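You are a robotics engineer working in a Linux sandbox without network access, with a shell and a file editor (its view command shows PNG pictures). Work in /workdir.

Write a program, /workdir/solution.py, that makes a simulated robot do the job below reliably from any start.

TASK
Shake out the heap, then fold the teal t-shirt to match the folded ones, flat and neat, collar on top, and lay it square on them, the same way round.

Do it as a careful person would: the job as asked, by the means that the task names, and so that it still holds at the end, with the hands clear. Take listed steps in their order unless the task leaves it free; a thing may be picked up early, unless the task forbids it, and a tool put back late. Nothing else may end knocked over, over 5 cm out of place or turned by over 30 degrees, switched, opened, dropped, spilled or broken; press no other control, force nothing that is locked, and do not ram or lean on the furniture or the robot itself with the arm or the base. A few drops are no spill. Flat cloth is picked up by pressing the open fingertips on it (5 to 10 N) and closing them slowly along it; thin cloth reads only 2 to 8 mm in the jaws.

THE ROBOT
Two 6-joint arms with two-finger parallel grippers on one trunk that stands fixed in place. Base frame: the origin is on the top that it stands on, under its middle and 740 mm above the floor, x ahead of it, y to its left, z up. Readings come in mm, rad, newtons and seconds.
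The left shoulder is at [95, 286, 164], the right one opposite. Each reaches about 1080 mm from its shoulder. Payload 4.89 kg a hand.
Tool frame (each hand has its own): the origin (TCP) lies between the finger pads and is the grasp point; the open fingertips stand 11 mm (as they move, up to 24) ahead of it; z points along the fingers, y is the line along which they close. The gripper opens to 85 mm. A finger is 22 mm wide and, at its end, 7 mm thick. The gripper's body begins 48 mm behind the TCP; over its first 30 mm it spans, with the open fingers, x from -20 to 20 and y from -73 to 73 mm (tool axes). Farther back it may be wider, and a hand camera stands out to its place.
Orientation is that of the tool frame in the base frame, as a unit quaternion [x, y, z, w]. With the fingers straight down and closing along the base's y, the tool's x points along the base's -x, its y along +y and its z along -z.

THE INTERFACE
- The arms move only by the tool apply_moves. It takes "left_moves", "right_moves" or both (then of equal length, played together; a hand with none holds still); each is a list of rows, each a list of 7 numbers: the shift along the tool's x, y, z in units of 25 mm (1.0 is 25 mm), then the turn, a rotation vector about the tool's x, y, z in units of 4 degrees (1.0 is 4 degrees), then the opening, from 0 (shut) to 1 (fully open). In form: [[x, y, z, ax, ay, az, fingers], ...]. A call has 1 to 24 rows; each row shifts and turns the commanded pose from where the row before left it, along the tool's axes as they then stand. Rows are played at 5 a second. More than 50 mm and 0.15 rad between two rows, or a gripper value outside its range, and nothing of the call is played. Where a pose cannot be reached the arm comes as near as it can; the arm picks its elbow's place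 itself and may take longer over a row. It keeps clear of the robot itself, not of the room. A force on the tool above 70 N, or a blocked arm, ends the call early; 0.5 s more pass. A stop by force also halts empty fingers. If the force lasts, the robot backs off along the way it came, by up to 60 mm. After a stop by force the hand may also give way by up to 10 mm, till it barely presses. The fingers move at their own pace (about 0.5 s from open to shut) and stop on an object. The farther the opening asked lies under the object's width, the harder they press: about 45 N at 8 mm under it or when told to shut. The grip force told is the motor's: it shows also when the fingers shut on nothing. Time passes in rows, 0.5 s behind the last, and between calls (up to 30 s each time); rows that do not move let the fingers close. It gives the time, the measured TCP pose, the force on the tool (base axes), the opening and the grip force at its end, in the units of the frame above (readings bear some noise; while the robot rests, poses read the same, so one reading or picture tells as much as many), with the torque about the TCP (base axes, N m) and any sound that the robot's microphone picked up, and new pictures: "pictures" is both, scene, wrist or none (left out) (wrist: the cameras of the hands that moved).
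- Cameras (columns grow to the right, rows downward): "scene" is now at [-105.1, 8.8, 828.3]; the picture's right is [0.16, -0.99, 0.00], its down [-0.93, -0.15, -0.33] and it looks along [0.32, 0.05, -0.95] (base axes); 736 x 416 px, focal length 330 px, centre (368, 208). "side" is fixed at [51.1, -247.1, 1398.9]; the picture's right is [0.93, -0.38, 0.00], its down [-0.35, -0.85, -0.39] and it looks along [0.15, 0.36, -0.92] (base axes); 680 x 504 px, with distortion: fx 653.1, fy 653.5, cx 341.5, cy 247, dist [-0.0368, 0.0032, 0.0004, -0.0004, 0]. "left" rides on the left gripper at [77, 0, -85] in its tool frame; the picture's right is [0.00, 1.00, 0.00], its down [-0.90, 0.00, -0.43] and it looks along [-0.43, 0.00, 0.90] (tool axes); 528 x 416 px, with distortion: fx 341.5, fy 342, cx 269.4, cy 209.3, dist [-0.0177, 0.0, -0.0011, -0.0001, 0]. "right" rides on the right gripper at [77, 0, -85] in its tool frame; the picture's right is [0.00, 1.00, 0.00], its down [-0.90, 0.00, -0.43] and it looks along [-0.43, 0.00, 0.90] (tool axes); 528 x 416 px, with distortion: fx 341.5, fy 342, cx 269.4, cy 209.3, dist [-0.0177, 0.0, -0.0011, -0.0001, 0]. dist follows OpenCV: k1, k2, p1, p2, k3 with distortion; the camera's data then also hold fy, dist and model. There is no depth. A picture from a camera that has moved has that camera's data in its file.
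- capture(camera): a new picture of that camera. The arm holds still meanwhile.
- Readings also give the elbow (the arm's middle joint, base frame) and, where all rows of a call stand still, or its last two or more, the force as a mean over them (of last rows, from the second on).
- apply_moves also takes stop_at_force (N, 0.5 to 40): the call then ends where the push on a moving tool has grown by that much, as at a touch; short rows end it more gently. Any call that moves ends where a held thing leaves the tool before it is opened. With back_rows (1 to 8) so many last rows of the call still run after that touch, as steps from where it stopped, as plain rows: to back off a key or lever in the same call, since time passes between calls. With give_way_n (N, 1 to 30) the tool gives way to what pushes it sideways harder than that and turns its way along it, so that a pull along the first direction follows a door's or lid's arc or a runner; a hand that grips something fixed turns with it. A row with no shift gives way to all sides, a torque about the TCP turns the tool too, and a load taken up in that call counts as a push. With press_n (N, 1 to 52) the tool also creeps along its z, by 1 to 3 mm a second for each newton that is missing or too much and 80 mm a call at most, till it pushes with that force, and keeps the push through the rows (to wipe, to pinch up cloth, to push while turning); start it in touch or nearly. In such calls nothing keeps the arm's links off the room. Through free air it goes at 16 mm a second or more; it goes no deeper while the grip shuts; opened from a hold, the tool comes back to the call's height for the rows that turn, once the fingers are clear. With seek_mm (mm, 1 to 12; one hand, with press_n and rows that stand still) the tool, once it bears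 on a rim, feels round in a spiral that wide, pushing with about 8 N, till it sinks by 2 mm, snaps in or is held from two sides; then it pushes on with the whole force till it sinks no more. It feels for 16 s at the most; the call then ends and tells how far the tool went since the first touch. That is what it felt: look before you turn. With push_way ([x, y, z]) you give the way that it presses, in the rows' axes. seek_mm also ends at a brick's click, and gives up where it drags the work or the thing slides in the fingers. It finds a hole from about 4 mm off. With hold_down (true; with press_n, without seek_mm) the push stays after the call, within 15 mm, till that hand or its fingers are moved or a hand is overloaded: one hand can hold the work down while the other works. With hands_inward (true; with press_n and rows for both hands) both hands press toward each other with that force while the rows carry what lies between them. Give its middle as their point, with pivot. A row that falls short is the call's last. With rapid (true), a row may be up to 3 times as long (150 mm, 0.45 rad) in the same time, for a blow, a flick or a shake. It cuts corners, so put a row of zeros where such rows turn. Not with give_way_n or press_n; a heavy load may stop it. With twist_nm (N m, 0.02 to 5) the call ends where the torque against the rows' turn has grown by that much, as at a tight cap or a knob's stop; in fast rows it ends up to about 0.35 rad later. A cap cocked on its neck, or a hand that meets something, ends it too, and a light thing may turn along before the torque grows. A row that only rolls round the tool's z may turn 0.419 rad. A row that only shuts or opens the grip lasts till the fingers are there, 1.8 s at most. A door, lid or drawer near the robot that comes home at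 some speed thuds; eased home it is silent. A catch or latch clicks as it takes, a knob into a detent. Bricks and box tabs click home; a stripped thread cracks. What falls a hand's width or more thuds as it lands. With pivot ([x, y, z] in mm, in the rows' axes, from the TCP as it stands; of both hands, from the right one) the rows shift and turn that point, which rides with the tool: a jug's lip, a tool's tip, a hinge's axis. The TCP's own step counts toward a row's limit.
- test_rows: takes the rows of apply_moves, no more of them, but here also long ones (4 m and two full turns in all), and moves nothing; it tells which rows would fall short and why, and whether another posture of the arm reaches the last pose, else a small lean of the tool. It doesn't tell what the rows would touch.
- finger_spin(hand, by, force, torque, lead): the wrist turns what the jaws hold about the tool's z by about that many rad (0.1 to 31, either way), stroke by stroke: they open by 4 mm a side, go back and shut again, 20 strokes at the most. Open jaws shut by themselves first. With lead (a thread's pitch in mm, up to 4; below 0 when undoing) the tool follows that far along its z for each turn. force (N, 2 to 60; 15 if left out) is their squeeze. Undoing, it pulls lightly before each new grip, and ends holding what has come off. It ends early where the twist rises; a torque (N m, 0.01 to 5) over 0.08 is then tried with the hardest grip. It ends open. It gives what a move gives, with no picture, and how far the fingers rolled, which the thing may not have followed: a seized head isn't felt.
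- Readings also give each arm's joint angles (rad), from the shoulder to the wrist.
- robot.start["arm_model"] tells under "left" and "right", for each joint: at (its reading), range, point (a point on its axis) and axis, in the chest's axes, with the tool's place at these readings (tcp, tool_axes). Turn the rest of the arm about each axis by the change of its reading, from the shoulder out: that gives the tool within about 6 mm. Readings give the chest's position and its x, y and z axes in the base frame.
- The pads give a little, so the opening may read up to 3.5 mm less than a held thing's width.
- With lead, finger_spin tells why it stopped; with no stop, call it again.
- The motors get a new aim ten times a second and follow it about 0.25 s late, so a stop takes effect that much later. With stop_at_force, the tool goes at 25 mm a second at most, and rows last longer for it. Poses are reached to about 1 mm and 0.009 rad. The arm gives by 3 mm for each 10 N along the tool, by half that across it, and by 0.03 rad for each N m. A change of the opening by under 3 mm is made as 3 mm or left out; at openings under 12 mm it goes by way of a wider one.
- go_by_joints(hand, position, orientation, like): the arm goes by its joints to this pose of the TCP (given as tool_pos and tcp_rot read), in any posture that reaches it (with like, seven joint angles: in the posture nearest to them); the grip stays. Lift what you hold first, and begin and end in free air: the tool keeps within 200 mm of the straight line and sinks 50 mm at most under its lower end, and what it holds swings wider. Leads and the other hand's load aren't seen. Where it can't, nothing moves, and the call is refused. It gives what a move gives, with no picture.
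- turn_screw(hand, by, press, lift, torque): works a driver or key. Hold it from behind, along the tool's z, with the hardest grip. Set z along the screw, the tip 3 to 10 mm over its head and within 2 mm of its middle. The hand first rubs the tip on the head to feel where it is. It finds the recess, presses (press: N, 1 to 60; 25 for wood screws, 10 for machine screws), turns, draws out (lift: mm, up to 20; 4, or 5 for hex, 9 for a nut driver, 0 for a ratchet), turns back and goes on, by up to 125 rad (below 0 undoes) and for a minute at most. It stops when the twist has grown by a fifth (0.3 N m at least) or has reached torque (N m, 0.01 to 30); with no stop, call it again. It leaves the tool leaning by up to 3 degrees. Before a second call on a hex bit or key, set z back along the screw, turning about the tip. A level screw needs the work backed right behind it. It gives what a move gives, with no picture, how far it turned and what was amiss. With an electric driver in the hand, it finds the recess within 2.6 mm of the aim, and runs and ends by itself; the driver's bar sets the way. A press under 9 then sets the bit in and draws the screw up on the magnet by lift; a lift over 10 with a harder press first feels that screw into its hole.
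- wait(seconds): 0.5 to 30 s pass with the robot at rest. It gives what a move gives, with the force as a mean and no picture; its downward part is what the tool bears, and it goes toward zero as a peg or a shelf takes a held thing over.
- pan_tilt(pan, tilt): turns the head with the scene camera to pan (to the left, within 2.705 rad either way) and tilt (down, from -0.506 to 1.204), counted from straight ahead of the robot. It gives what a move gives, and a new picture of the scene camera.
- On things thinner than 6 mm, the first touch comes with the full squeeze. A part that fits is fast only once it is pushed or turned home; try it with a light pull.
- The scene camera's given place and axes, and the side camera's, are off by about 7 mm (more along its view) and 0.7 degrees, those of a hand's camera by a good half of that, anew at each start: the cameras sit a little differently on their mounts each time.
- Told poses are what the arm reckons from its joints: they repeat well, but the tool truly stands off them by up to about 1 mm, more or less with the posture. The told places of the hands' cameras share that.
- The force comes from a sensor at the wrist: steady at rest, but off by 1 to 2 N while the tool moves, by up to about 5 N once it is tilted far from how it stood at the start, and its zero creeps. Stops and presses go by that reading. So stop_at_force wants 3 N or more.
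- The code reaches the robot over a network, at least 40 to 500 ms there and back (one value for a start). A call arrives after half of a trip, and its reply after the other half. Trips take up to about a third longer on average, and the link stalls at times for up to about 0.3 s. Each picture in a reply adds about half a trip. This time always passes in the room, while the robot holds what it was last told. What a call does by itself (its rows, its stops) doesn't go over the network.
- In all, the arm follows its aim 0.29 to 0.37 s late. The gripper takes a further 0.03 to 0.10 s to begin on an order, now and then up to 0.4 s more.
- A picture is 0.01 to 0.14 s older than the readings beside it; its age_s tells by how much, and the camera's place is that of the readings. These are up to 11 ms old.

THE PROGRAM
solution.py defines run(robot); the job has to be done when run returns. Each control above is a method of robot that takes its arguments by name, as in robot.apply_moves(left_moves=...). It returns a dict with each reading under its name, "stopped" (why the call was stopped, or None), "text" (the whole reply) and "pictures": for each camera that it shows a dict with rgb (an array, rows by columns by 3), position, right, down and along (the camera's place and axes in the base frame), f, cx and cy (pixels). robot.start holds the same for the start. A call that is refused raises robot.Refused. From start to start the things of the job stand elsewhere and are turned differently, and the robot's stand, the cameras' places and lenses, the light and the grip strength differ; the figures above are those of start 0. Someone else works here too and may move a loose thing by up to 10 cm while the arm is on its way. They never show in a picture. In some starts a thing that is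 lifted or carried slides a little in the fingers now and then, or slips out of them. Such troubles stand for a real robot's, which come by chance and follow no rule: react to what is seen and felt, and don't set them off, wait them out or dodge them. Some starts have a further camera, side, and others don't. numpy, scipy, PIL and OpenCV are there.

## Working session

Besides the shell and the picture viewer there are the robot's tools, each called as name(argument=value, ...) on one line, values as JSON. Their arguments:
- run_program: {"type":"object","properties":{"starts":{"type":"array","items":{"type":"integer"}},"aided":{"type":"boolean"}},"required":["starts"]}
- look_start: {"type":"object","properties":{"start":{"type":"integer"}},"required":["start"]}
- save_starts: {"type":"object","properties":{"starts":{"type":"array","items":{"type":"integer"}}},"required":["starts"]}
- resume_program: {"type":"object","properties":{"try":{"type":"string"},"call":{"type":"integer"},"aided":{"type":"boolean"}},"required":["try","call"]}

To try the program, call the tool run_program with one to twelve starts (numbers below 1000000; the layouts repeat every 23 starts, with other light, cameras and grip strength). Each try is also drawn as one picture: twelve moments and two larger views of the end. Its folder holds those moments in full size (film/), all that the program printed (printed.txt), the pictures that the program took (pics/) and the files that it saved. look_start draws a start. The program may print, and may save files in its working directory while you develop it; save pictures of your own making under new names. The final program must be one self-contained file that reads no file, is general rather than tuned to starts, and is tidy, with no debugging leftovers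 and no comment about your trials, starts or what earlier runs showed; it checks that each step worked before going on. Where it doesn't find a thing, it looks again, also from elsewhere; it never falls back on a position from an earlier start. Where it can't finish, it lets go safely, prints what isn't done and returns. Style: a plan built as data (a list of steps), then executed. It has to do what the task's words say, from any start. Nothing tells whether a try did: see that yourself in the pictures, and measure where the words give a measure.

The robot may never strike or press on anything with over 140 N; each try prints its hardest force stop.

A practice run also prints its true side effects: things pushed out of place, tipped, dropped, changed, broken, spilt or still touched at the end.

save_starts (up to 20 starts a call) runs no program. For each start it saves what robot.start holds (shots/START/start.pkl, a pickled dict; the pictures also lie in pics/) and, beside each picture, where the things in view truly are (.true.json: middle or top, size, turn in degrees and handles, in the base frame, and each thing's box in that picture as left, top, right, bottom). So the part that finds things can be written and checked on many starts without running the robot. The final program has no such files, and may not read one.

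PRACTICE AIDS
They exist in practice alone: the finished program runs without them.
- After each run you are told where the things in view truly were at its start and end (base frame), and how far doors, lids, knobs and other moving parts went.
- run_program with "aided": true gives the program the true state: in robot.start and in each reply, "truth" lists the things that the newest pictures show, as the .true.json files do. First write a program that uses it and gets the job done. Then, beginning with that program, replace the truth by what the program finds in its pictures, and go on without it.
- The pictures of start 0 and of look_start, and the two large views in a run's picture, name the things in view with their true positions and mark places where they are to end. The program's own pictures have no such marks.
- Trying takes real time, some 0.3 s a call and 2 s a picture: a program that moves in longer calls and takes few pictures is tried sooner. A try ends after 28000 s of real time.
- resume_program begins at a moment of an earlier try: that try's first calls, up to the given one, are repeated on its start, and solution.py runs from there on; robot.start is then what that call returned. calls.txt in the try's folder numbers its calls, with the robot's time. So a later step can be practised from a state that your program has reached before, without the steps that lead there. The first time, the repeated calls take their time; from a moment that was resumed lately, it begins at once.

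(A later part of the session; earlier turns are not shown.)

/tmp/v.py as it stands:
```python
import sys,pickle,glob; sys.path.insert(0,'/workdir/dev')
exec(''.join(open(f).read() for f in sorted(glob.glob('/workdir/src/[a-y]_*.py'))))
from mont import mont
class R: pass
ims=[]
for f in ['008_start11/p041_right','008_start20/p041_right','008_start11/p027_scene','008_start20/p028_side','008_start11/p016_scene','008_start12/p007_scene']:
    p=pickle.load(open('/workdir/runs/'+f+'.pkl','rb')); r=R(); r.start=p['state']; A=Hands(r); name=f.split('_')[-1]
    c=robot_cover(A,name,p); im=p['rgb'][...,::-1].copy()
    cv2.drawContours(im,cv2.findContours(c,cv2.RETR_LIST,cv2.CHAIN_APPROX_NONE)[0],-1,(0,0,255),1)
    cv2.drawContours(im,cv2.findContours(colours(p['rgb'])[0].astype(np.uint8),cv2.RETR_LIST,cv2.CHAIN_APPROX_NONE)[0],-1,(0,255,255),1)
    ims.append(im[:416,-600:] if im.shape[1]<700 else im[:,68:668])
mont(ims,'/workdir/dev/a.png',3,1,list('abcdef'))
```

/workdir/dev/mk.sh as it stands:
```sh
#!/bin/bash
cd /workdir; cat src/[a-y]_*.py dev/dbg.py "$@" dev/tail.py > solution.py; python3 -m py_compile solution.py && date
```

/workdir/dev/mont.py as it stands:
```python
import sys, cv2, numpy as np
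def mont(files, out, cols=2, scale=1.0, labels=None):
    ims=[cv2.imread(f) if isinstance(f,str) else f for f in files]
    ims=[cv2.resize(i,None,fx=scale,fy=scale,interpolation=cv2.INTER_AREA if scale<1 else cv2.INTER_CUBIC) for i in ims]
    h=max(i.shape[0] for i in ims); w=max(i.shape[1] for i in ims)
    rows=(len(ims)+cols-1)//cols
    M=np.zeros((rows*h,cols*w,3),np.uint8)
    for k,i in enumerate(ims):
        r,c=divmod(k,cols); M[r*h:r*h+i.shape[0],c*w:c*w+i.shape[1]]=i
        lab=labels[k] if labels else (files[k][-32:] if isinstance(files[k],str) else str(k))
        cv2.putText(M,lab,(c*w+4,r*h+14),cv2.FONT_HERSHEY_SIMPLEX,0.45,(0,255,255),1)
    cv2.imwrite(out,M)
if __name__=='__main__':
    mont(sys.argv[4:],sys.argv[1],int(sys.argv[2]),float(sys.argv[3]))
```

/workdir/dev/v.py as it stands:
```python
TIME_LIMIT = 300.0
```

```bash
cd /workdir; cat src/i_ways.py
```

```text
# ---------------------------------------------------------------- the ways that the job needs
# Where both hands hold one edge, their ways come as (left, right).

PINCH_OPENING, PINCH_FORCE, STACK_OPENING = 42.0, 7.0, 38.0
HANG_HEIGHT, FULL_STRETCH, FAR_END = 520.0, 285.0, 200.0
FOLD_LINE, FOLD_LEAN, PINCH_DRAG = 107.0, 0.6, 14.0
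EDGE_TURNS, TURNS_ROUND, EITHER_WAY = (0.0, 0.35, -0.35), (0.0, 0.8, -0.8, 1.57), (0.0, np.pi)
SPREAD_ENDS = ((-260, 230), (-260, 150), (-260, 105), (-160, 130), (-90, 130), (-30, 130), (30, 130))

Hold = collections.namedtuple("Hold", "frame half height yaws")
Take = collections.namedtuple("Take", "grips yaws turns inward")


def corner_turns(sense):
    """A corner may be pinched across either of its edges, or between them."""
    return tuple(sense * np.pi / 4 * np.arange(3))


def pinch_at(point, yaw, height=6.0):
    return Station(at(point, height), yaw, pinch=True)


def hold_of(points, height, yaws):
    """The hold of two hands at these points, the left one first."""
    span = points[0] - points[1]
    return Hold(Frame(np.mean(points, 0), bearing(span) - np.pi / 2), norm(span[:2]) / 2, height, np.array(yaws))


def abreast(frame, yaws, stops):
    """Ways of both hands side by side. A stop is (along, height, half span, wrists' lean apart, fingers' lean ahead)."""
    return [[Station(at(frame([along, side * half]), height), yaw, np.array([0.3 * apart + ahead, -side * apart]) @ frame.axes)
             for along, height, half, apart, ahead in stops] for side, yaw in zip((1, -1), yaws)]


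def chained(*pairs):
    return [[station for pair in pairs for station in pair[k]] for k in range(2)]


def swung(start, end):
    """Ways that carry both hands from one hold to another."""
    turn = wrap(end.frame.angle - start.frame.angle)
    pairs = []
    for share in np.linspace(0, 1, 3 + int(max(abs(turn), *abs(end.yaws - start.yaws)) / 0.9)):
        origin, half, height, yaws = ((1 - share) * a + share * b for a, b in
                                      zip((start.frame.origin, *start[1:]), (end.frame.origin, *end[1:])))
        pairs.append(abreast(Frame(origin, start.frame.angle + share * turn), yaws, [(0, height, half, 0.1 + 0.15 * share, 0)]))
    return chained(*pairs)


def leaving(way, toward):
    """A way with a last station that draws the opened fingers off the cloth."""
    return way + [way[-1]._replace(tip=way[-1].tip + at(25 * toward, 65))]


def hanging_ways(start, frame, yaws, slack, stretched):
    """From a hold to hanging the shirt over a frame with slack, and on to a stretch; both as half spans."""
    high = Hold(frame, slack, HANG_HEIGHT, np.array(yaws))
    return chained(swung(start, high), abreast(frame, yaws, [(0, HANG_HEIGHT, stretched, 0.25, 0)]))


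def lane_ways(lane, half, start, yaws):
    """From a hold on points twice half apart to hanging the shirt over the lane."""
    return hanging_ways(start, Frame(lane([FAR_END - 70, 0]), lane.angle), yaws, np.clip(half - 8, 70, FULL_STRETCH - 30), FULL_STRETCH)


def spreading_ways(lane, yaws, half, end, end_half):
    """Lays the hanging shirt down toward the robot, so that what hangs lowest lies at the lane's far end."""
    start = FAR_END + HANG_HEIGHT - (480 if half < 210 else 420)
    end, end_half = max(end, start - HANG_HEIGHT + 25), min(half, end_half)
    halves = (half, min(half, end_half + 100), min(half, end_half + 15), end_half)
    stops = [(along, HANG_HEIGHT - start + along, span, 0.2, 0) for along, span in zip(np.linspace(start, end, 4), halves)]
    return [leaving(way, -lane.axes[0]) for way in abreast(lane, yaws, stops + [(end, 20, end_half, 0.15, 0)])]


def spreading_options(site, lane, yaws, half):
    """The spreading ways that end on the free table and keep the cloth off the posts, with their ranks by length."""
    for rank, end in enumerate(SPREAD_ENDS):
        ways = spreading_ways(lane, yaws, half, *end)
        spans = np.linspace(*([station.tip for station in way[:-1]] for way in ways), 12)
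        if sample(site.posts, spans).min() > 25 and sample(site.free, spans[[0, -1], -1]).min() > 15:
            yield rank, ways


def bed_ways(bed, yaws, half):
    """Lays the shirt that hangs by its shoulders on its bed, hem first."""
    end = 251 - 0.43 * half
    stops = ((end - 445, 465, half, 0.2, 0), (end - 245, 262, half, 0.2, 0), (end - 110, 122, half, 0.15, -0.2), (end, 14, half, 0.05, -0.5))
    return [leaving(way, bed.axes[0]) for way in abreast(bed, yaws, stops)]


def shoulder_ways(bed, half, start, yaws):
    """From a hold on the shoulders to hanging the shirt over its bed and laying it there."""
    return chained(hanging_ways(start, Frame(bed([-40, 0]), bed.angle), yaws, half - 18, half + 30), bed_ways(bed, yaws, half))


def plan_lift(site, take, frame, half, onward):
    """Poses for a take and for the ways onward(frame, half, hold, yaws) from it, or None.

    Where the arms would have to cross, one hand first carries its grip round the other one: its poses come first."""
    grips, yaws, turns, inward = take
    start = hold_of(grips, 130, yaws)
    square = start.yaws + wrap(2 * (start.frame.angle + np.pi / 2 - start.yaws)) / 2
    pinches = [[pinch_at(grip, yaw)] for grip, yaw in zip(grips, yaws)]
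    if abs(wrap(start.frame.angle)) < 2.1:
        _, poses = site.plan(chained(pinches, onward(frame, half, start, square + wrap(frame.angle - start.frame.angle))), turns, HANDS)
        if poses:
            return None, poses
    found = []
    for first, second in ((0, 1), (1, 0)) if inward is not None else ():
        points, halfway, left_turns = np.array(grips), np.array(yaws), list(turns)
        points[first] = grips[second] + 170 * inward
        angle = hold_of(points, 0, yaws).frame.angle
        turn = wrap(angle - start.frame.angle) + wrap(frame.angle - angle)
        halfway[first] += turn / 2
        ways = onward(frame, half, hold_of(points, 130, halfway), square + turn)
        carried = [Station(at(grips[first], 100), yaws[first]), Station(at(points[first], 130), halfway[first])]
        _, lead = site.plan([pinches[first] + carried + ways[first][1:]], [turns[first]], (HANDS[first],))
        if lead and abs(wrap(angle)) < 2.1:
            left_turns[first] = (yaw_of(lead[HANDS[first]][0][1]) - yaws[first],)
            cost, poses = site.plan(chained([ways[k][:1] if k == first else pinches[k] for k in range(2)], ways), left_turns, HANDS)
            if poses:
                found.append((cost, first, {hand: stops[:2] + poses[hand][:1] for hand, stops in lead.items()}, poses))
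    return min(found)[2:] if found else None


def fold_way(start, end, yaw, rest_height):
    """Carries an edge over in an arc a little flatter than the flap's own."""
    toward, length = unit(end - start), norm(end - start)
    top = 0.36 * length
    arc = ((0.17, 0.7 * top + 6, -0.2), (0.5, top + 6, 0.2), (0.8, 0.6 * top + rest_height, 0.7), (1, rest_height, 1))
    return leaving([pinch_at(start, yaw)] + [Station(at(start + share * length * toward, z), yaw, -toward * FOLD_LEAN * lean)
                                             for share, z, lean in arc], toward)


def side_ways(shirt, side, grips):
    """Folds the points grips of one side, as (along, out), over the fold line; with the turns that their pinches allow."""
    return ([fold_way(shirt([along, side * out]), shirt([along, side * (2 * (FOLD_LINE + PINCH_DRAG) - out)]), shirt.angle, 16)
             for along, out in grips], [corner_turns(side) if along < -190 else EDGE_TURNS for along, _ in grips])


def half_ways(shirt, grips, top):
    """Folds the hem, held at grips, up to the top."""
    return ([fold_way(shirt(grip), shirt([top - 42, grip[1]]), shirt.angle + np.pi / 2, 26) for grip in grips],
            [corner_turns(-np.sign(grip[1])) for grip in grips])


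def stack_ways(fold, target, length):
    """Turns the packet over like a page, from the frame at the middle of its fold to the one on the pile."""
    yaws = np.full(2, fold.angle + np.pi / 2)
    turned = yaws + wrap(target.angle - fold.angle)
    taken = [[pinch_at(fold([10, side * 80]), yaws[0], 22), Station(at(fold([74, side * 80]), 170), yaws[0])] for side in (1, -1)]
    carried = swung(Hold(Frame(fold([124, 0]), fold.angle), 80, 335, yaws), Hold(Frame(target([-length - 15, 0]), target.angle), 80, 335, turned))
    laid = abreast(target, turned, [(along, PILE_TOP + z, 80, 0, -FOLD_LEAN * lean)
                                    for along, z, lean in ((2 - length, length - 10, 0), (-152, 140, 0.3), (-62, 60, 0.7), (-8, 18, 1))])
    return [leaving(way, target.axes[0]) for way in chained(taken, carried, laid)], [(0.0, -0.6), (0.0, 0.6)]


# ---------------------------------------------------------------- choosing where to work

WORK_MIDDLE, HEADINGS = np.array([330.0, 0.0]), np.radians(np.arange(-120, 121, 5))
SLEEVE_GRIPS = np.array([[120.0, 251.0], [85.0, 229.0], [165.0, 192.0], [50.0, 205.0], [20.0, 163.0], [-20.0, 161.0]])
CORNER_GRIP, SHOULDER_GRIP = np.array([-222.0, 162.0]), np.array([180.0, 160.0])
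HEM_GRIPS = np.array([[-231.0, 84.0], [-231.0, -84.0]])
LANE_EDGE = np.array([[FAR_END + 10, 0], [FAR_END + 10, 190], [40, 220], [-80, 140], [-220, 100], [-220, 0]])


def both_sides(points, step=None):
    points = np.atleast_2d(points) if step is None else resampled(points, step)
    return np.vstack([points, points * [1, -1]])


def spread_over(edge):
    """Points on a closed edge and all over its inside."""
    return np.vstack([edge * share for share in (1.0, 0.75, 0.5, 0.2)])


def ranked_frames(site, needs, angles):
    """Frames that meet needs best. A need is (distances, points, margin wanted, lack that costs 1)."""
    cells = np.argwhere((site.free > 90) & (norm(GRID - WORK_MIDDLE) < 380))
    cells = cells[(cells % 3 == 0).all(1)]
    origins, found = GRID[tuple(cells.T)], []
    for angle in angles:
        cost = 0.3 * angle ** 2 + (norm(origins - WORK_MIDDLE) / 280) ** 2
        for distances, points, margin, lack in needs:
            spots = cells[:, None] + np.round(Frame((0, 0), angle)(points) / CELL).astype(int)
            least = distances[tuple(np.clip(spots, 0, np.array(distances.shape) - 1).T)].min(0)
            cost += (np.maximum(0, margin - least) / lack) ** 2
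        for _ in range(4):
            best = np.argmin(cost)
            found.append((cost[best], Frame(origins[best], angle)))
            cost = np.where(norm(origins - origins[best]) < 16, np.inf, cost)
    return sorted(found, key=lambda entry: entry[0])


def cheapest(frames, efforts, enough=4):
    """The frame that costs least once the arms' efforts there are counted in, or None."""
    found = []
    for cost, frame in frames[:120]:
        if len(found) >= enough or (found and cost > min(found)[0] - 0.5):
            break
        for effort in efforts(frame):
            cost += 0.25 * effort
            if effort >= 100:
                break
        else:
            found.append((cost, len(found), frame))
    return min(found)[2] if found else None


def first_effort(site, options, hands=None):
    """The effort of the first of several (penalty, ways, turns) that fits."""
    for penalty, ways, turns in options:
        effort = site.plan(ways, turns, hands)[0]
        if effort < 100:
            return effort + penalty
    return 100.0


def choose_lane(site):
    """Where the shirt is shaken out and spread."""
    def efforts(lane):
        yaws, grips = np.full(2, lane.angle + np.pi / 2), lane(both_sides([FAR_END - 30, 160]))
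        pinches = [[pinch_at(grip, yaws[0])] for grip in grips]
        yield site.plan(chained(pinches, lane_ways(lane, 160, hold_of(grips, 130, yaws), yaws)), [EDGE_TURNS] * 2, HANDS)[0]
        for half in (160, 270):
            yield first_effort(site, ((0.7 * rank, ways, [EITHER_WAY] * 2) for rank, ways in spreading_options(site, lane, yaws, half)), HANDS)

    edge, far = both_sides(LANE_EDGE, 35), both_sides(LANE_EDGE[:3], 35)
    needs = [(site.table, edge, 22, 20), (site.board, far, 25, 35), (site.board, edge, 0, 45),
             (site.posts, spread_over(far), 70, 35), (site.posts, spread_over(edge), 0, 60)]
    return cheapest(ranked_frames(site, needs, HEADINGS[abs(HEADINGS) < 1.1]), efforts)


def choose_bed(site):
    """Where the shirt is laid flat and folded."""
    def efforts(bed):
        yield site.plan(bed_ways(bed, np.full(2, bed.angle + np.pi / 2), 170), [EITHER_WAY] * 2, HANDS)[0]
        yield site.plan(*half_ways(bed, HEM_GRIPS, 234))[0]
        for side in (1, -1):
            free = [grip for grip in SLEEVE_GRIPS if site.pinch_turns(bed(grip * [1, side]), bed.angle)]
            yield first_effort(site, ((2 * rank, *side_ways(bed, side, [grip, CORNER_GRIP])) for rank, grip in enumerate(free[:3])))
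        yield site.plan(*stack_ways(bed, Frame(site.pile([119, 0]), site.pile.angle), 238))[0]

    body, sleeves, strip = both_sides(HALF_EDGE[8:], 30), both_sides(HALF_EDGE[4:9], 30), rim(np.array([234.0, 112.0]), 30)
    grips = both_sides([SHOULDER_GRIP, CORNER_GRIP])
    needs = [(site.table, np.vstack([body, grips]), 25, 15), (site.table, both_sides(HALF_EDGE[2]), -10, 15), (site.table, sleeves, 0, 50),
             (site.board, strip, 4, 10), (site.board, body, 5, 25), (site.board, sleeves, 5, 120), (site.board, grips, 30, 15),
             (site.posts, spread_over(np.vstack([body, sleeves])), 10, 5), (site.free, np.vstack([body, sleeves]), 45, 70)]
    return cheapest(ranked_frames(site, needs, HEADINGS[abs(wrap(HEADINGS - site.pile.angle)) < 2.45]), efforts)
```

```bash
cd /workdir; cat src/j_job.py; cat dev/dbg.py dev/tail.py
```

```text
# ---------------------------------------------------------------- the job

BODY = both_sides(HALF_EDGE[8:11], 12)
HEM = resampled(np.array([[-240.0, 150.0], [-240.0, -150.0]]), 12)
SHOULDERS = both_sides(HALF_EDGE[:5], 12)
ENDS = np.vstack([HEM, SHOULDERS])[abs(np.vstack([HEM, SHOULDERS])[:, 1]) < 85]
FAR_SIDE = {-1: resampled(HALF_EDGE[8:11], 8), 1: resampled(np.array([[150, -FOLD_LINE], [-220, -FOLD_LINE]]), 8)}
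SHOULDER_ARCS, NECK_MISFITS, HEM_MISFIT, STICKS_OUT = (190, 165, 140), (2.9, 2.0, 2.0), 8.0, FOLD_LINE + 38


class Spoilt(Trouble):
    """The shirt lies so that trying the same step again is of no use."""


class Sight:
    """The shirt as it was seen from above."""

    def __init__(self, view, cloth):
        self.view, self.cloth = view, cloth
        self.line, self.depth = outline(cloth), depth_in(cloth)

    def grip_at(self, point, reach=22.0):
        """A place for a pinch inside a point of the outline: the middle of the cloth within reach of it."""
        return GRID[self.cloth & (norm(GRID - point) < reach)].mean(0)

    def tangent(self, index):
        return unit(self.line[(index + 8) % len(self.line)] - self.line[(index - 8) % len(self.line)])

    def ink(self):
        return area(grown(self.cloth, -8) & self.view.seen & ~self.view.teal & ~self.view.wood)

    def sides(self, middle, arc):
        """The indices that far along the outline from an index: the one on the wearer's left first, where that is the neck."""
        sense = -1 if self.ink() > 300 else 1
        return [(middle + side * sense * int(arc / CELL)) % len(self.line) for side in (1, -1)]

    def peaks(self, score, apart):
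        """Indices on the outline with the highest scores, each well apart from those before it."""
        while np.isfinite(score.max()):
            index = int(np.argmax(score))
            yield index
            score = np.where(norm(self.line - self.line[index]) < apart, -np.inf, score)


class Job(Eyes):
    """The steps of the job. Each checks what it began with or left, and raises Trouble where that is amiss."""

    def __init__(self, robot):
        super().__init__(robot)
        self.site = self.lane = self.bed = self.shirt = self.sight = self.region = None
        self.lowest, self.hems, self.lays = 0.0, 0, 0

    # looking

    def cloth_in(self, view, near):
        """The shirt's mask in a view: the teal near a place that is not the pile's."""
        cloths = [blob for blob in blobs(solid(view.hide(self.site.pile_box)) & (self.site.table > -120)) if area(blob) > 2500]
        if not cloths:
            raise Trouble("the shirt is not seen")
        return max(cloths, key=lambda blob: area(blob & (norm(GRID - near) < 300)) + 0.01 * area(blob))

    def expect(self, frame, shape):
        points = frame(resampled(np.vstack([shape, shape[:1]]), 70))
        self.region = points[sample(self.site.table, points) > -40]

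    def see(self, height=4.0):
        """The shirt, seen anew unless it has not been touched since."""
        if self.sight is None:
            if self.region is None:
                self.travel(ASIDE, opening=dict.fromkeys(HANDS, 1.0))
                rough = self.cloth_in(self.head_view((300, 0, 0), 15.0), self.lane.origin)
                self.region = outline(grown(hull(rough), 60), 70)
            points, self.region = self.region, None
            view = self.look(points, height)
            cloth = self.cloth_in(view, points.mean(0))
            unseen = grown(cloth, 8) & ~view.seen & (self.site.free > 12) & (self.site.board > 30)
            if area(unseen) > 500:
                view.add(self.look(GRID[unseen].mean(0) + rim(np.array([120, 120]), 60), height).hide(self.site.pile_box))
                cloth = self.cloth_in(view, points.mean(0))
            self.sight, self.region = Sight(view, cloth), outline(grown(hull(cloth), 30), 70)
        return self.sight

    def measure_pile(self, places):
        for place in places:
            pile = measure_pile(self.look(place + rim(PILE_HALF + 45, 60), PILE_TOP - 5))
            if pile is not None:
                return pile
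        raise Trouble("the pile is not seen")

    # handling

    def holds(self, hand):
        return self.opening[hand] == 0 and self.width(hand) > 1.0

    def check_hold(self, hands):
        if not all(self.holds(hand) for hand in hands):
            raise Trouble("the cloth is not in the fingers")

    def pinch(self, poses, opening=PINCH_OPENING, others=ASIDE, floor=120.0):
        """Pinches the cloth at the first of each hand's poses, and returns the rest of them."""
        if poses is None:
            raise Trouble("the arms have no room to take the cloth there")
        self.sight = None
        hover = {hand: (stops[0][0] + HOVER * UP, stops[0][1]) for hand, stops in poses.items()}
        self.travel({**others, **hover}, floor, opening=dict.fromkeys(poses, opening / 85))
        self.go(legs(poses, None, 1))
        self.send({hand: [[0] * 6 + [opening / 85]] * 2 + [[0] * 7] for hand in poses}, press_n=PINCH_FORCE)
        self.check_hold(poses)
        return legs(poses, 1)

    def take(self, lead, poses):
        """Pinches the cloth with both hands, one of them first where it has a lead; returns the rest of the poses."""
        if lead:
            self.go(self.pinch(lead), speed=200)
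            self.pinch({hand: stops for hand, stops in poses.items() if hand not in lead}, others={}, floor=200.0)
        else:
            self.pinch(poses)
        return legs(poses, 1)

    def put(self, poses, speed):
        """Carries the cloth through the poses, lets go at the last but one and draws off to the last."""
        self.go(legs(poses, None, -1), speed=speed)
        self.grip(dict.fromkeys(poses, 0.4))
        self.go(legs(poses, -1))

    def hang(self, poses):
        """Lifts the shirt through the poses, draws it taut on the way to the last of them and shakes it.

        Returns half the span at which it was taut."""
        self.go(legs(poses, None, -1), speed=350)
        self.check_hold(HANDS)
        self.go(legs(poses, -1), stop_at_force=3, speed=60)
        self.check_hold(HANDS)
        span = self.tip("left") - self.tip("right")
        stroke = at(-90 * perp(unit(span[:2])), 30)
        if self.track_room(self.lines({hand: [(self.place(hand) + stroke, self.axes(hand))] for hand in HANDS})) < 0:
            stroke = 80 * UP
        shifts = [0 * stroke] + [stroke, 0 * stroke, -stroke, 0 * stroke] * 2 + [0 * stroke] * 2
        self.send({hand: [[*self.axes(hand).T @ shift / 25, 0, 0, 0, 0] for shift in [-10 * SIDE[hand] * unit(span)] + shifts]
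                   for hand in HANDS}, rapid=True)
        self.check_hold(HANDS)
        return norm(span) / 2

    def lay(self, poses):
        self.go(legs(poses, None, 1), rest=3)
        self.check_hold(HANDS)
        self.put(legs(poses, 1), 240)

    def let_go(self):
        """Lowers what the hands hold onto the table, opens them and lifts them off it."""
        holding = tuple(hand for hand in HANDS if self.holds(hand) and self.tip(hand)[2] > 150)
        shut = [hand for hand in HANDS if self.opening[hand] < 0.9]
        with contextlib.suppress(Trouble):
            if holding:
                self.region, self.lowest = None, self.lane.angle
                middle = np.mean([self.tip(hand)[:2] for hand in holding], 0)
                for end in (-60, 30):
                    poses = self.onward(holding, [[Station(at(0.7 * (self.tip(hand)[:2] - middle) + self.lane([along, 0]), z), self.yaw(hand))
                                                   for along, z in ((FAR_END - 80, self.tip(hand)[2]), (end, 70))] for hand in holding], TURNS_ROUND)
                    if poses:
                        self.go(poses)
                        break
        with contextlib.suppress(Trouble):
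            if shut:
                self.sight = None
                self.grip(dict.fromkeys(shut, 0.5))
                self.shift({hand: max(5.0, 150 - self.tip(hand)[2]) * UP for hand in shut})
        self.unwind()

    # the steps

    def survey(self):
        self.keep_off = self.sight = None
        self.travel(ASIDE, opening=dict.fromkeys(HANDS, 1.0))
        view = self.head_view((300, 0, 0), 0.0)
        table, rough = find_table(view), find_pile(view.level(PILE_TOP - 5))
        places = ([] if rough is None else [rough.origin]) + [np.array([330.0, y]) for y in (400, -400, 0)]
        self.site = Site(table, self.measure_pile(places))
        self.keep_off = self.site.pile_rods
        self.lane, self.bed = choose_lane(self.site), choose_bed(self.site)
        if self.lane is None or self.bed is None:
            raise Trouble("no place on the table is fit for folding")
        self.lowest, self.region = self.lane.angle, outline(grown(hull(self.cloth_in(view, self.lane.origin)), 60), 70)

    def hem_takes(self, sight):
        """Takes at the hem's corners, if it shows: first the one that will leave the shirt face down."""
        misfit, middle, half = find_hem(sight.line)
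        if misfit < HEM_MISFIT and self.hems < 2:
            yaw = bearing(sight.line[(middle + 50) % len(sight.line)] - sight.line[middle - 50])
            grips = np.array([sight.grip_at(sight.line[index], 26) for index in sight.sides(middle, -half)])
            for order, inward in ((1, perp(heading(yaw))), (-1, None)):
                turns = [self.site.pinch_turns(grip, yaw, corner_turns(-np.sign((grip - grips.mean(0)) @ heading(yaw)))) for grip in grips[::order]]
                if all(turns):
                    yield Take(grips[::order], [yaw, yaw], turns, inward)

    def corner_takes(self, sight):
        """Takes at pairs of corners: sharp ones, that hung low, lie well apart and have the cloth to one side of them."""
        score = 60 * np.minimum(bends(sight.line, 24.0), 1.4) + 0.35 * sight.line @ heading(self.lowest)
        corners = {index: sight.grip_at(sight.line[index], 48) for index in itertools.islice(sight.peaks(score, 60), 9)}
        turns = {index: self.site.pinch_turns(grip, bearing(sight.tangent(index)), TURNS_ROUND) for index, grip in corners.items()}
        cloth, pairs = GRID[sight.cloth], []
        for pair in itertools.combinations((index for index in corners if turns[index]), 2):
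            pair = sorted(pair, key=lambda index: -corners[index] @ perp(heading(self.lane.angle / 2)))
            span = corners[pair[0]] - corners[pair[1]]
            share = np.mean((cloth - corners[pair[0]]) @ perp(span) > 0)
            if norm(span) > 110:
                pairs.append((score[pair].sum() + 0.5 * min(norm(span), 300) - 150 * min(share, 1 - share) + self.dice.normal(0, 12), pair))
        for _, pair in sorted(pairs, reverse=True)[:10]:
            yield Take(np.array([corners[index] for index in pair]), [bearing(sight.tangent(index)) for index in pair],
                       [turns[index] for index in pair], None)

    def fetch(self, sight):
        """Takes the shirt wherever one hand can, and lifts it; it is let down on the lane."""
        depth = np.minimum(sight.depth + 15, self.site.free - 15)
        spots = GRID[depth >= min(25.0, depth.max())]
        for spot in spots[self.dice.integers(len(spots), size=12)]:
            _, poses = self.site.plan([[pinch_at(spot, 0.0, 12), Station(at(spot, 380), 0.0)]], [TURNS_ROUND])
            if poses:
                self.go(self.pinch(poses), speed=350)
                break
        raise Trouble("the shirt cannot be taken with both hands")

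    def shake_out(self):
        """Takes the shirt by its hem, or else by two corners, stretches it, shakes it and spreads it out."""
        sight = self.see()
        takes = [(take, 1) for take in self.hem_takes(sight)] + [(take, 0) for take in self.corner_takes(sight)]
        for take, by_hem in takes:
            lift = plan_lift(self.site, take, self.lane, norm(take.grips[0] - take.grips[1]) / 2, lane_ways)
            if lift:
                break
        else:
            return self.fetch(sight)
        self.hems, self.lays = by_hem * (self.hems + 1), 0
        half = self.hang(self.take(*lift)) - 8
        for _, ways in spreading_options(self.site, self.lane, [self.yaw(hand) for hand in HANDS], half):
            poses = self.onward(HANDS, ways, TURNS_ROUND[:3])
            if poses:
                self.expect(self.lane, np.vstack([LANE_EDGE, LANE_EDGE[::-1] * [1, -1]]) * [1.12, 1.25])
                self.lowest = self.lane.angle
                return self.lay(poses)
        raise Trouble("the arms have no room to spread the shirt")

    def lay_flat(self):
        """Takes the shirt by its shoulders, shakes it and lays it face down on its bed."""
        sight = self.see()
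        neck, misfit = find_neck(sight.line, find_print(sight.view, sight.cloth))
        below = Frame(sight.line[neck], bearing(np.subtract(*sight.line[sight.sides(neck, 110)])))
        if self.lays >= len(NECK_MISFITS) or misfit > NECK_MISFITS[self.lays] or np.ptp(below.local(sight.line)[:, 0]) < 330:
            raise Spoilt("the shoulders do not show")
        for arc in SHOULDER_ARCS:
            spots, half = sight.sides(neck, arc), 0.93 * arc
            yaws = [bearing(sight.tangent(spot)) for spot in spots]
            grips = sight.line[spots] + 8 * np.array([perp(heading(yaw)) for yaw in yaws])
            turns = [self.site.pinch_turns(grip, yaw, EDGE_TURNS) for grip, yaw in zip(grips, yaws)]
            lift = all(turns) and plan_lift(self.site, Take(grips, yaws, turns, unit(grips.mean(0) - sight.line[neck])), self.bed, half, shoulder_ways)
            if lift:
                break
        else:
            raise Spoilt("the shoulders cannot be taken")
        self.lays, self.hems = self.lays + 1, 0
        poses, planned = self.take(*lift), bed_ways(self.bed, (0, 0), half)
        count = len(planned[0])
        actual = bed_ways(self.bed, (0, 0), self.hang(legs(poses, None, -count)) - 6)
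        self.expect(self.bed, EDGE * 1.06)
        self.lowest = self.bed.angle + np.pi
        self.lay({hand: [(place + new.tip - old.tip, axes) for (place, axes), new, old in zip(poses[hand][-count:], *ways)]
                  for hand, *ways in zip(HANDS, actual, planned)})
        self.shirt = self.bed

    def refit(self, sight, model):
        """Fits the shirt's frame to the points of a model that lie on the open table; returns their misses."""
        clear = depth_in(sight.view.seen)
        for scale in (20.0, 8.0):
            points = model[(sample(self.site.free, self.shirt(model)) > 5) & (sample(clear, self.shirt(model)) > 8)]
            if len(points) < 10:
                raise Spoilt("too little of the shirt is seen")
            self.shirt, misses = fit_edge(sight.depth, points, self.shirt, scale)
        return misses

    def flatness(self, sight):
        self.refit(sight, np.vstack([BODY, HEM, SHOULDERS]))
        off = [np.percentile(abs(sample(sight.depth, self.shirt(model))), 90) for model in (BODY, HEM, SHOULDERS)]
        return (*off, creases(sight.view, filled(self.shirt(CORNERS * [225, 150]))), sight.ink())

    def check_flat(self):
        sides, hem, shoulders, creased, ink = self.flatness(self.see())
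        if sides > 14 or hem > 14 or shoulders > 18 or creased > 0.05 or ink > 300:
            raise Spoilt("the shirt does not lie flat and face down")

    def loose_grips(self, sight, side):
        """For the upper and the lower part of one side, where it sticks out beyond its fold: places to take it, best first."""
        local, found = self.shirt.local(sight.line) * [1, side], []
        for region, slant in ((local[:, 0] > -70, 0.0), (local[:, 0] <= -70, -0.25)):
            score = np.where(region & (local[:, 1] > STICKS_OUT), local @ [slant, 1], -np.inf)
            grips = (sight.grip_at(sight.line[index]) for index in sight.peaks(score, 25))
            found.append([self.shirt.local(grip) * [1, side] for grip in
                          itertools.islice((grip for grip in grips if self.site.pinch_turns(grip, self.shirt.angle)), 4)])
        return [grips for grips in found if grips]

    def fold_side(self, side):
        for _ in range(4):
            sight = self.see(8.0)
            self.refit(sight, np.vstack([ENDS, FAR_SIDE[side]]))
            found = self.loose_grips(sight, side)
            if not found:
                return
            pairs = sorted(itertools.product(*map(enumerate, found)), key=lambda pair: sum(rank for rank, _ in pair))
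            options = [[grip for _, grip in pair] for pair in pairs[:6]] + [[grip] for grips in found for grip in grips[:2]]
            plans = (self.site.plan(*side_ways(self.shirt, side, grips))[1] for grips in options)
            self.put(self.pinch(next((poses for poses in plans if poses), None)), 140)
        raise Spoilt("the side does not stay folded")

    def box(self, sight, length):
        """The frame and the half sizes of the folded shirt, which has to be square and of about this half length."""
        frame, half, misses = fit_box(sight.line, self.shirt)
        if abs(half - [length, PILE_HALF[1]]).max() > 16 or misses.max() > 24 or misses.min() < -32:
            raise Spoilt("the shirt is not folded square")
        return frame, half

    def fold_half(self):
        sight = self.see(8.0)
        self.shirt, half = self.box(sight, 230)
        local = self.shirt.local(sight.line)
        hem = local[local[:, 0] < 30 - half[0]]
        grips = np.array([hem[np.argsort(abs(hem[:, 1] - across))[:8]].mean(0) + [9, 0] for across in (half[1] - 24, 24 - half[1])])
        self.put(self.pinch(self.site.plan(*half_ways(self.shirt, grips, local[:, 0].max()))[1]), 160)
        self.expect(self.shirt, CORNERS * [160, 150] + [117, 0])

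    def stack(self):
        self.site = Site(self.site.table, self.measure_pile([self.site.pile.origin]))
        self.keep_off = self.site.pile_rods
        packet, half = self.box(self.see(18.0), PILE_HALF[0])
        ways, turns = stack_ways(Frame(packet([-half[0], 0]), packet.angle), Frame(self.site.pile([half[0], 0]), self.site.pile.angle), 2 * half[0])
        poses = self.pinch(self.site.plan(ways, turns)[1], STACK_OPENING)
        self.go(legs(poses, None, -5), speed=180, rest=2)
        self.put(legs(poses, -5), 120)

    def check_stack(self):
        view = self.look(self.site.pile(rim(PILE_HALF + 90, 60)), PILE_TOP + 15)

    def clear(self):
        self.travel(REST, opening=dict.fromkeys(HANDS, 1.0))


Step = collections.namedtuple("Step", "name action tries back")
PLAN = [
    Step("survey the table", Job.survey, 3, "survey the table"),
    Step("shake out the shirt", Job.shake_out, 5, "survey the table"),
    Step("lay it face down", Job.lay_flat, 2, "shake out the shirt"),
    Step("check that it lies flat", Job.check_flat, 2, "lay it face down"),
    Step("fold the right side in", lambda job: job.fold_side(-1), 3, "shake out the shirt"),
    Step("fold the left side in", lambda job: job.fold_side(1), 3, "shake out the shirt"),
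    Step("fold it in half", Job.fold_half, 3, "shake out the shirt"),
    Step("lay it on the pile", Job.stack, 3, "shake out the shirt"),
    Step("check it on the pile", Job.check_stack, 3, "shake out the shirt"),
]
TIME_LIMIT, MOST_TROUBLES = 1500.0, 80


def run(robot):
    job, names = Job(robot), [step.name for step in PLAN]
    index, tries, troubles = 0, 0, 0
    while index < len(PLAN) and troubles < MOST_TROUBLES and job.now["clock"] < TIME_LIMIT:
        step = PLAN[index]
        try:
            step.action(job)
            index, tries = index + 1, 0
        except Trouble as trouble:
            print(f"{step.name}: {trouble}")
            job.let_go()
            tries, troubles = tries + 1, troubles + 1
            if isinstance(trouble, Spoilt) or tries >= step.tries:
                index, tries = names.index(step.back), 0
    job.let_go()
    with contextlib.suppress(Trouble):
        job.clear()
    if index < len(PLAN):
        print("Not done: " + "; ".join(names[index:]))

import time as _time, pickle as _pickle, os as _os, re as _re, sys as _sys
_T0 = _time.time(); _LOG = open("log.txt", "w"); _N = [0]
START = int(_re.findall(r"start(\d+)", _os.getcwd() + "start11")[0])
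def log(*a):
    _print(*[np.round(x, 1).tolist() if isinstance(x, np.ndarray) else round(x, 2) if isinstance(x, float) else x for x in a], file=_LOG, flush=True)
_print = print
def print(*a): log("!!", *a); _print(*a)
_call = Arms.call
def _fr(f): return None if f is None else (*f.origin.tolist(), f.angle)
def _logged(self, control, **arguments):
    r = _call(self, control, **arguments); _N[0] += 1
    f = _sys._getframe(1); names = []
    while f and f.f_code.co_name != "run":
        if f.f_code.co_name not in ("send", "play", "<module>", "picture", "<dictcomp>", "<listcomp>", "<lambda>", "go", "view", "wrapped"): names.append(f.f_code.co_name)
        f = f.f_back
    s = f"#{_N[0]} t={r['clock']:.1f} real={_time.time()-_T0:.0f} cpu={_time.process_time():.0f} {arguments.get('camera','')} {'<'.join(names)}"
    if control != "capture":
        for h in HANDS:
            if h + "_moves" in arguments or control == "wait":
                s += f" | {h[0]} {np.round(self.tip(h)).astype(int).tolist()} F{r[h+'_ft_force']} w{r[h+'_width']}"
    if r["stopped"]: s += " STOP " + r["stopped"][:70]
    for l in r.get("text", "").splitlines():
        if "out of reach" in l: s += " SHORT " + l[:10] + l[l.find("(row"):]
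    log(s)
    for c, p in (r.get("pictures") or {}).items():
        site = getattr(self, "site", None)
        _pickle.dump(dict(p, names=names, frames={k: _fr(getattr(self, k, None)) for k in ("lane", "bed", "shirt")}, pile=site and _fr(site.pile),
                          state={k: v for k, v in r.items() if k not in ("pictures", "text")}), open(f"p{_N[0]:03d}_{c}.pkl", "wb"))
    t = truth(r)
    if t and r.get("pictures"): log("     truth", t["own_corners"], "neck", t["neck"], "open", t["lies_open"], "top", t["top_z"])
    return r
Arms.call = _logged
def truth(r, name="teal t-shirt"):
    T = r.get("truth") or []
    for t in (T if isinstance(T, list) else T["things"]):
        if t["name"] == name: return t

def _watch(owner, name, show):
    inner = owner[name] if isinstance(owner, dict) else getattr(owner, name)
    def wrapped(*a, **k):
        r = inner(*a, **k); log("    ", name, show(r, *a)); return r
    owner.__setitem__(name, wrapped) if isinstance(owner, dict) else setattr(owner, name, wrapped)
_watch(globals(), "find_neck", lambda r, line, printed=None: f"{line[r[0]].round()} misfit {r[1]:.1f} print {printed is not None}")
_watch(globals(), "choose_bed", lambda r, site: r and (r.origin, round(np.degrees(r.angle))))
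_watch(globals(), "choose_lane", lambda r, site: r and (r.origin, round(np.degrees(r.angle))))
_watch(globals(), "plan_lift", lambda r, site, take, *a: (take.grips.round().tolist(), r and (r[0] and list(r[0]), True)))
_watch(globals(), "find_hem", lambda r, line: f"{line[r[1]].round()} misfit {r[0]:.1f} half {r[2]}")
_watch(globals(), "fit_box", lambda r, *a: f"{r[0].origin.round()} {np.degrees(r[0].angle):.0f} size {(2*r[1]).round()} out {r[2].max():.0f} in {r[2].min():.0f}")
_watch(globals(), "measure_pile", lambda r, *a: r and (r.origin.round().tolist(), round(np.degrees(r.angle), 1)))
_watch(Job, "flatness", lambda r, *a: np.round(r, 3).tolist())
_watch(Job, "hang", lambda r, *a: round(r))

_run = run
def run(robot):
    try:
        _run(robot)
    except Exception:
        import traceback
        log(traceback.format_exc()); print("EXC", traceback.format_exc().strip().splitlines()[-1])
```

```bash
cd /workdir; cat dev/mock.py; cat dev/lib.py; cat dev/data.py; cat dev/v2.py
```

```text
"""Stand-in for the robot with painted pictures: checks control flow and that calls are well formed."""
import os, runpy, time
exec(open('/workdir/dev/lib.py').read())
def texture(f):
    v=load(f); m=max(blobs(solid(v)),key=lambda b:area(b&(norm(GRID-[380,-60])<200))); return v.rgb,m
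class Mock:
    class Refused(Exception): pass
    def __init__(s, n):
        s.start=pickle.load(open(f'/workdir/shots/{n}/start.pkl','rb')); s.st=dict(s.start); s.eyes=Eyes(s)
        v,table,s.pile=site_of(n); s.bg=np.where((table>0)[...,None],np.uint8([170,125,80]),np.uint8([130,125,125]))
        m=solid(v)&~filled(s.pile(CORNERS*(PILE_HALF+45)))&(table>0); s.cloth=[(blobs(m)[0],(50,125,125))]
        s.D=texture('/workdir/runs/012_start14/p025_right.pkl'); s.sides=set(); s.cam=dict(s.start['pictures']['scene']); s.cpu=time.process_time()
    def out(s,**k): return {**s.st,'pictures':{},'stopped':None,**k}
    def frames(s):
        f=sys._getframe(); d={}
        while f: d.setdefault(f.f_code.co_name,f.f_locals); f=f.f_back
        return d
    def released(s):
        d=s.frames(); job=d['run']['job']; T=(50,125,125)
        if 'shake_out' in d:
            F=Frame(job.lane([-35,0]),job.lane.angle); m=filled(F(EDGE*[1,1])); P=F.local(GRID); m&=(P[...,0]>-130)&(job.site.posts>0)
            s.cloth=[(m,T)]+([(filled(F(GEM+[GEM_AT,0])),(120,70,170))] if int(os.environ.get('UP',1)) else [])
        elif 'lay_flat' in d: s.F=Frame(job.bed.origin+[4,-6],job.bed.angle+.03); s.sides=set(); s.cloth=[(filled(s.F(EDGE)),T)]
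        elif 'fold_side' in d:
            s.sides.add(d['fold_side']['side']); E=EDGE.copy(); E[:,1]=np.clip(E[:,1],-107 if -1 in s.sides else -999,107 if 1 in s.sides else 999); s.cloth=[(filled(s.F(E)),T)]
        elif 'fold_half' in d: s.cloth=[(filled(s.F(CORNERS*[117,107]+[117,0])),T)]
        elif 'stack' in d: s.cloth=[]
    def apply_moves(s,**k):
        lim=3 if k.get('rapid') else 1; opened=False
        for h in HANDS:
            rows=k.get(h+'_moves')
            if not rows: continue
            assert len(rows)<=24
            p=np.array(s.st[h+'_tool_pos'],float); R=Rotation.from_quat(s.st[h+'_tcp_rot']).as_matrix()
            for r in rows:
                r=np.array(r); assert norm(r[:3])*25<=50*lim and np.radians(norm(r[3:6])*4)<=0.15*lim and 0<=r[6]<=1, r
                p=p+R@r[:3]*25*(0.45 if 'stop_at_force' in k else 1); R=R@spin(np.radians(r[3:6]*4)*(0.45 if 'stop_at_force' in k else 1))
            q=inverse(h,p,R)[0]; opened|=s.st[h+'_width']<10 and rows[-1][6]>0
            s.st.update({h+'_tool_pos':p.tolist(),h+'_tcp_rot':Rotation.from_matrix(R).as_quat().tolist(),h+'_joint angles':np.insert(q,2,0).tolist(),h+'_width':max(4.5,85*rows[-1][6])})
            n=len(rows)
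        s.st['clock']+=0.7+0.2*n
        if opened: s.released()
        return s.out(stopped='force' if 'stop_at_force' in k else None)
    def render(s,cam):
        d=s.frames()
        top=s.bg.copy()
        for m,c in s.cloth: top[m]=c[m] if np.ndim(c)==3 else c
        pile=np.zeros_like(top); pile[filled(s.pile(CORNERS*PILE_HALF))]=(50,125,125); pile[filled(s.pile(GEM*[-1,1]+[35,0]))]=(120,70,170)
        h,w=cam['rgb'].shape[:2]; u,v=np.meshgrid(np.arange(w),np.arange(h)); cam={**cam,'dist':[0.]*5,'fy':cam['f']}
        ray=np.asarray(cam['along'])+((u-cam['cx'])/cam['f'])[...,None]*cam['right']+((v-cam['cy'])/cam['f'])[...,None]*cam['down']
        def at_z(im,z):
            P=cam['position']+ray*((z-cam['position'][2])/np.minimum(ray[...,2],-1e-3))[...,None]; c=((P[...,:2]-CORNER)/CELL).astype(np.float32)
            return cv2.remap(im,c[...,1],c[...,0],cv2.INTER_NEAREST)
        a,b=at_z(top,4),at_z(pile,45); cam['rgb']=np.where(b.any(-1,keepdims=True),b,a); return cam
    def capture(s,camera):
        m=s.eyes.mounts[camera]; p=np.array(s.st[camera+'_tool_pos']); R=Rotation.from_quat(s.st[camera+'_tcp_rot']).as_matrix()
        return s.out(pictures={camera:s.render({**m,'position':p+R@m['position'],**{k:R@m[k] for k in ('right','down','along')}})})
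    def pan_tilt(s,pan,tilt):
        s.st['clock']+=1.4; a=np.array([np.cos(pan)*np.cos(tilt),np.sin(pan)*np.cos(tilt),-np.sin(tilt)]); r=np.array([np.sin(pan),-np.cos(pan),0])
        return s.out(pictures={'scene':s.render({**s.cam,'position':np.array(s.cam['position']),'along':a,'right':r,'down':np.cross(a,r)})})
    def wait(s,seconds): s.st['clock']+=seconds; return s.out()
if __name__=='__main__':
  for n in map(int,sys.argv[1:]):
    d=f'/tmp/mock/m_start{n}'; os.system(f'rm -rf {d}'); os.makedirs(d); os.chdir(d); t=time.process_time(); M=Mock(n)
    runpy.run_path('/workdir/solution.py')['run'](M)
    print('==',n,'clock %.0f cpu %.0f'%(M.st['clock'],time.process_time()-t),flush=True)
import glob,sys,pickle,json
sys.path.insert(0,'/workdir/dev')
exec(''.join(open(f).read() for f in sorted(glob.glob('/workdir/src/[a-y]_*.py'))))
PILES = {0: (539.0, 343.0, 25.0), 1: (312.0, 255.0, 102.0), 2: (428.0, 330.0, 32.0), 3: (432.0, 304.0, 36.0), 4: (279.0, 285.0, 88.0), 5: (193.0, 215.0, 87.0), 6: (168.0, -214.0, -101.0), 7: (459.0, 195.0, 27.0), 8: (516.0, 322.0, 38.0), 9: (521.0, 280.0, 58.0), 10: (334.0, 252.0, 72.0), 11: (391.0, 395.0, 98.0), 12: (320.0, 317.0, 77.0), 13: (359.0, 317.0, 79.0), 14: (311.0, 369.0, 66.0), 15: (435.0, 225.0, 52.0), 16: (356.0, 333.0, 96.0), 17: (433.0, 185.0, 43.0), 18: (310.0, 472.0, 111.0), 19: (483.0, 198.0, 49.0), 20: (370.0, 362.0, 115.0), 21: (345.0, 370.0, 66.0), 22: (182.0, -212.0, -98.0)}
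def pile_of(n): x,y,a=PILES[n%23]; return Frame((x,y),np.radians(a-90))
from mont import mont
class _R: pass
def load(f,z=4.0):
    p=pickle.load(open(f,'rb')); r=_R(); r.start=p['state']; return View(p,robot_cover(Hands(r),f.split('_')[-1][:-4],p),z)
def px(P): return np.round((np.asarray(P)[...,:2]-CORNER)[...,::-1]/CELL).astype(np.int32)
def draw(im,P,col=(0,0,255),closed=True): cv2.polylines(im,[px(P)],closed,col,1)
def crop(im,x0,x1,y0,y1):
    (a,b),(c,d)=px([[x0,y0],[x1,y1]]); return im[max(b,0):d,max(a,0):c][::-1,::-1].copy()
def edge(im,m,col): cv2.drawContours(im,cv2.findContours(m.astype(np.uint8),cv2.RETR_LIST,cv2.CHAIN_APPROX_NONE)[0],-1,col,1)
def site_of(n):
    import os
    f=f'/workdir/runs/014_start{n}/p002_scene.pkl'
    if os.path.exists(f): v=load(f,0.)
    else:
        s=pickle.load(open(f'/workdir/shots/{n}/start.pkl','rb')); r=_R(); r.start=s; p=s['pictures']['scene']; v=View(p,robot_cover(Hands(r),'scene',p),0.)
    return v,find_table(v),pile_of(n)
def dataset(pat=''):
    import re
    un=lambda b:np.unpackbits(b)[:GRID.shape[0]*GRID.shape[1]].reshape(GRID.shape[:2])>0
    for key,d in pickle.load(open('/tmp/data.pkl','rb')).items():
        if d is None or not re.search(pat,key): continue
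        v=View.__new__(View); v.__dict__.update(d['view']); v.rgb=cv2.imdecode(v.rgb,1)
        for k in ('teal','purple','wood','seen'): setattr(v,k,un(getattr(v,k)))
        yield key,v,un(d['cloth']),d['truth']
# builds /tmp/data.pkl: laid-out shirts with truth
exec(open('/workdir/dev/lib.py').read())
import os
try: D=pickle.load(open('/tmp/data.pkl','rb'))
except Exception: D={}
for f in sorted(glob.glob('/workdir/runs/0*/p[0-9]*_[lr]*.pkl')):
    key=f.split('runs/')[1][:-4]
    if key in D or key[:3]<'009': continue
    p=pickle.load(open(f,'rb')); T=p['state'].get('truth') or []; D[key]=None
    t=[t for t in (T if isinstance(T,list) else T['things']) if t['name']=='teal t-shirt']
    if not t or t[0]['top_z']>75 or t[0]['lies_open']<0.33 or any('pile' in n or 'stack' in n or 'fold' in n for n in p.get('names',[])): continue
    t=t[0]; n=int(key.split('start')[1].split('/')[0]); v=load(f); G=pile_of(n)
    v.hide(np.array([at(c,z) for c in G(CORNERS*(PILE_HALF+12)) for z in (8,PILE_TOP)]))
    B=blobs(solid(v))
    if not B: continue
    m=max(B,key=lambda b:area(b&(norm(GRID-np.mean(t['own_corners'],0)[:2])<250)))
    if area(m)<3e4: continue
    v.camera=v.cover=None
    D[key]=dict(view=v,cloth=np.packbits(m),truth=t,names=p.get('names'))
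    for k in ('teal','purple','wood','seen'): setattr(v,k,np.packbits(getattr(v,k)))
    v.rgb=cv2.imencode('.png',v.rgb*grown(m,30)[...,None])[1]; D[key]['view']=v.__dict__
pickle.dump(D,open('/tmp/data.pkl','wb')); print(sum(d is not None for d in D.values()))
# usage: v2.py cols scale filter rundirs... : wrist views laid flat, with frames, outline and neck
exec(open('/workdir/dev/lib.py').read())
import os,re
cols,scale,flt=int(sys.argv[1]),float(sys.argv[2]),sys.argv[3]; ims=[];labs=[]; HALF=int(os.environ.get('HALF',300)); ROW=os.environ.get('ROW')
def fr(t): return None if t is None else Frame(t[:2],t[2])
for pat in sys.argv[4:]:
  for d in sorted(glob.glob(pat if pat[0]=='/' else '/workdir/runs/'+pat),key=lambda d:(d.split('start')[0],int(d.split('start')[1]))):
    n0=len(ims)
    for f in sorted(glob.glob(d+'/p[0-9]*.pkl')):
        p=pickle.load(open(f,'rb')); name='<'.join(p['names'])
        if not re.search(flt,name): continue
        F={k:fr(v) for k,v in p['frames'].items()}; pile=fr(p['pile']); step=p['names'][-1]
        onpile='measure_pile' in name or 'check_stack' in name
        z=65. if 'check_stack' in name else 45. if onpile else 14. if step=='stack' else 4.
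        v=load(f,z); im=v.rgb[...,::-1].copy(); lab=''
        C=pile if onpile else F['lane'] if step in('shake_out','lay_flat') else F['shirt']
        if C is None: C=Frame((330,0),0)
        if step in ('shake_out','lay_flat'):
            m=blobs(solid(v)&~filled(pile(CORNERS*(PILE_HALF+20))))[0]; L=outline(m); pr=find_print(v,m); i,s=find_neck(L,pr); lab=f'{"P" if pr else "-"}{s:.1f}'
            draw(im,L,(0,255,0)); cv2.circle(im,tuple(px(L[i]).tolist()),3,(0,0,255),-1)
            if pr: draw(im,pr([[234,52],[234,-52],[89,0]]),(255,255,255))
        elif onpile and pile: draw(im,pile(CORNERS*PILE_HALF),(0,255,255))
        elif step=='check_flat': draw(im,C(EDGE),(0,255,255))
        elif step in('fold_side','fold_half','stack','tidy'): draw(im,C(CORNERS*[234,107]),(0,255,255))
        T=p['state'].get('truth') or []
        for t in (T if isinstance(T,list) else T['things']):
            if t['name']=='teal t-shirt':
                for j,P in enumerate(t['own_corners']+[t['neck']]): cv2.drawMarker(im,tuple(px(P).tolist()),[(0,0,255),(0,0,255),(0,255,255),(0,255,255),(255,0,255)][j],cv2.MARKER_CROSS,7,1)
                lab+=f" z{t['top_z']:.0f}"
        a=np.arange(HALF,-HALF,-2/scale); P=C(np.stack(np.meshgrid(a,a,indexing='ij'),-1)); c=((P-CORNER)/CELL).astype(np.float32)
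        ims.append(cv2.remap(im,c[...,1],c[...,0],cv2.INTER_LINEAR)); labs.append(d.split('start')[1]+' #'+os.path.basename(f)[1:4].lstrip('0')+' '+step[:9]+' '+lab)
    if ROW:
        del ims[n0+cols:]; del labs[n0+cols:]
        while len(ims)<n0+cols: ims.append(np.zeros((9,9,3),np.uint8)); labs.append('')
mont(ims,'/workdir/dev/a.png',cols,1,labs)
```

```bash
cd /workdir; export OMP_NUM_THREADS=1; echo "TIME_LIMIT = 500.0" > dev/v.py; dev/mk.sh dev/v.py; (timeout 500 python3 dev/mock.py 11 2>&1 | tail -70 | cut -c1-200)
```

```text
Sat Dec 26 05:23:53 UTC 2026
== 11 clock 128 cpu 22
```

```bash
cd /workdir; export OMP_NUM_THREADS=1; grep -v '^#' /tmp/mock/m_start11/log.txt | cut -c1-200; (UP=0 timeout 500 python3 dev/mock.py 7 6 2>&1 | tail -30 | cut -c1-200) & python3 dev/data.py; wait
```

```text
     measure_pile ([391.0, 395.0], np.float64(7.8))
     choose_lane (array([330.,  -2.]), -5)
     choose_bed (array([354., -26.]), 0)
     find_hem [335.  37.] misfit 32.5 half 146
     plan_lift ([[311.0, 66.0], [324.0, -65.0]], (None, True))
     hang 167
     find_neck [512. -18.] misfit 0.4 print True
     plan_lift ([[452.0, -187.0], [483.0, 159.0]], (['left'], True))
     hang 180
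     flatness [1.967, 1.446, 1.408, 0.0, 0.0]
     fit_box [350. -32.] 2 size [459. 214.] out 10 in -9
     measure_pile ([391.0, 395.0], np.float64(7.8))
     fit_box [475. -28.] 2 size [227. 209.] out 2 in -3
165
check that it lies flat: the shirt does not lie flat and face down
lay it face down: the shoulders cannot be taken
check that it lies flat: the shirt does not lie flat and face down
lay it face down: the shoulders cannot be taken
check that it lies flat: the shirt does not lie flat and face down
lay it face down: the shoulders cannot be taken
check that it lies flat: the shirt does not lie flat and face down
lay it face down: the shoulders cannot be taken
check that it lies flat: the shirt does not lie flat and face down
lay it face down: the shoulders cannot be taken
check that it lies flat: the shirt does not lie flat and face down
lay it face down: the shoulders cannot be taken
check that it lies flat: the shirt does not lie flat and face down
lay it face down: the shoulders cannot be taken
check that it lies flat: the shirt does not lie flat and face down
lay it face down: the shoulders cannot be taken
check that it lies flat: the shirt does not lie flat and face down
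lay it face down: the shoulders cannot be taken
Not done: lay it face down; check that it lies flat; fold the right side in; fold the left side in; fold it in half; lay it on the pile; check it on the pile
== 7 clock 527 cpu 61
== 6 clock 123 cpu 35
```

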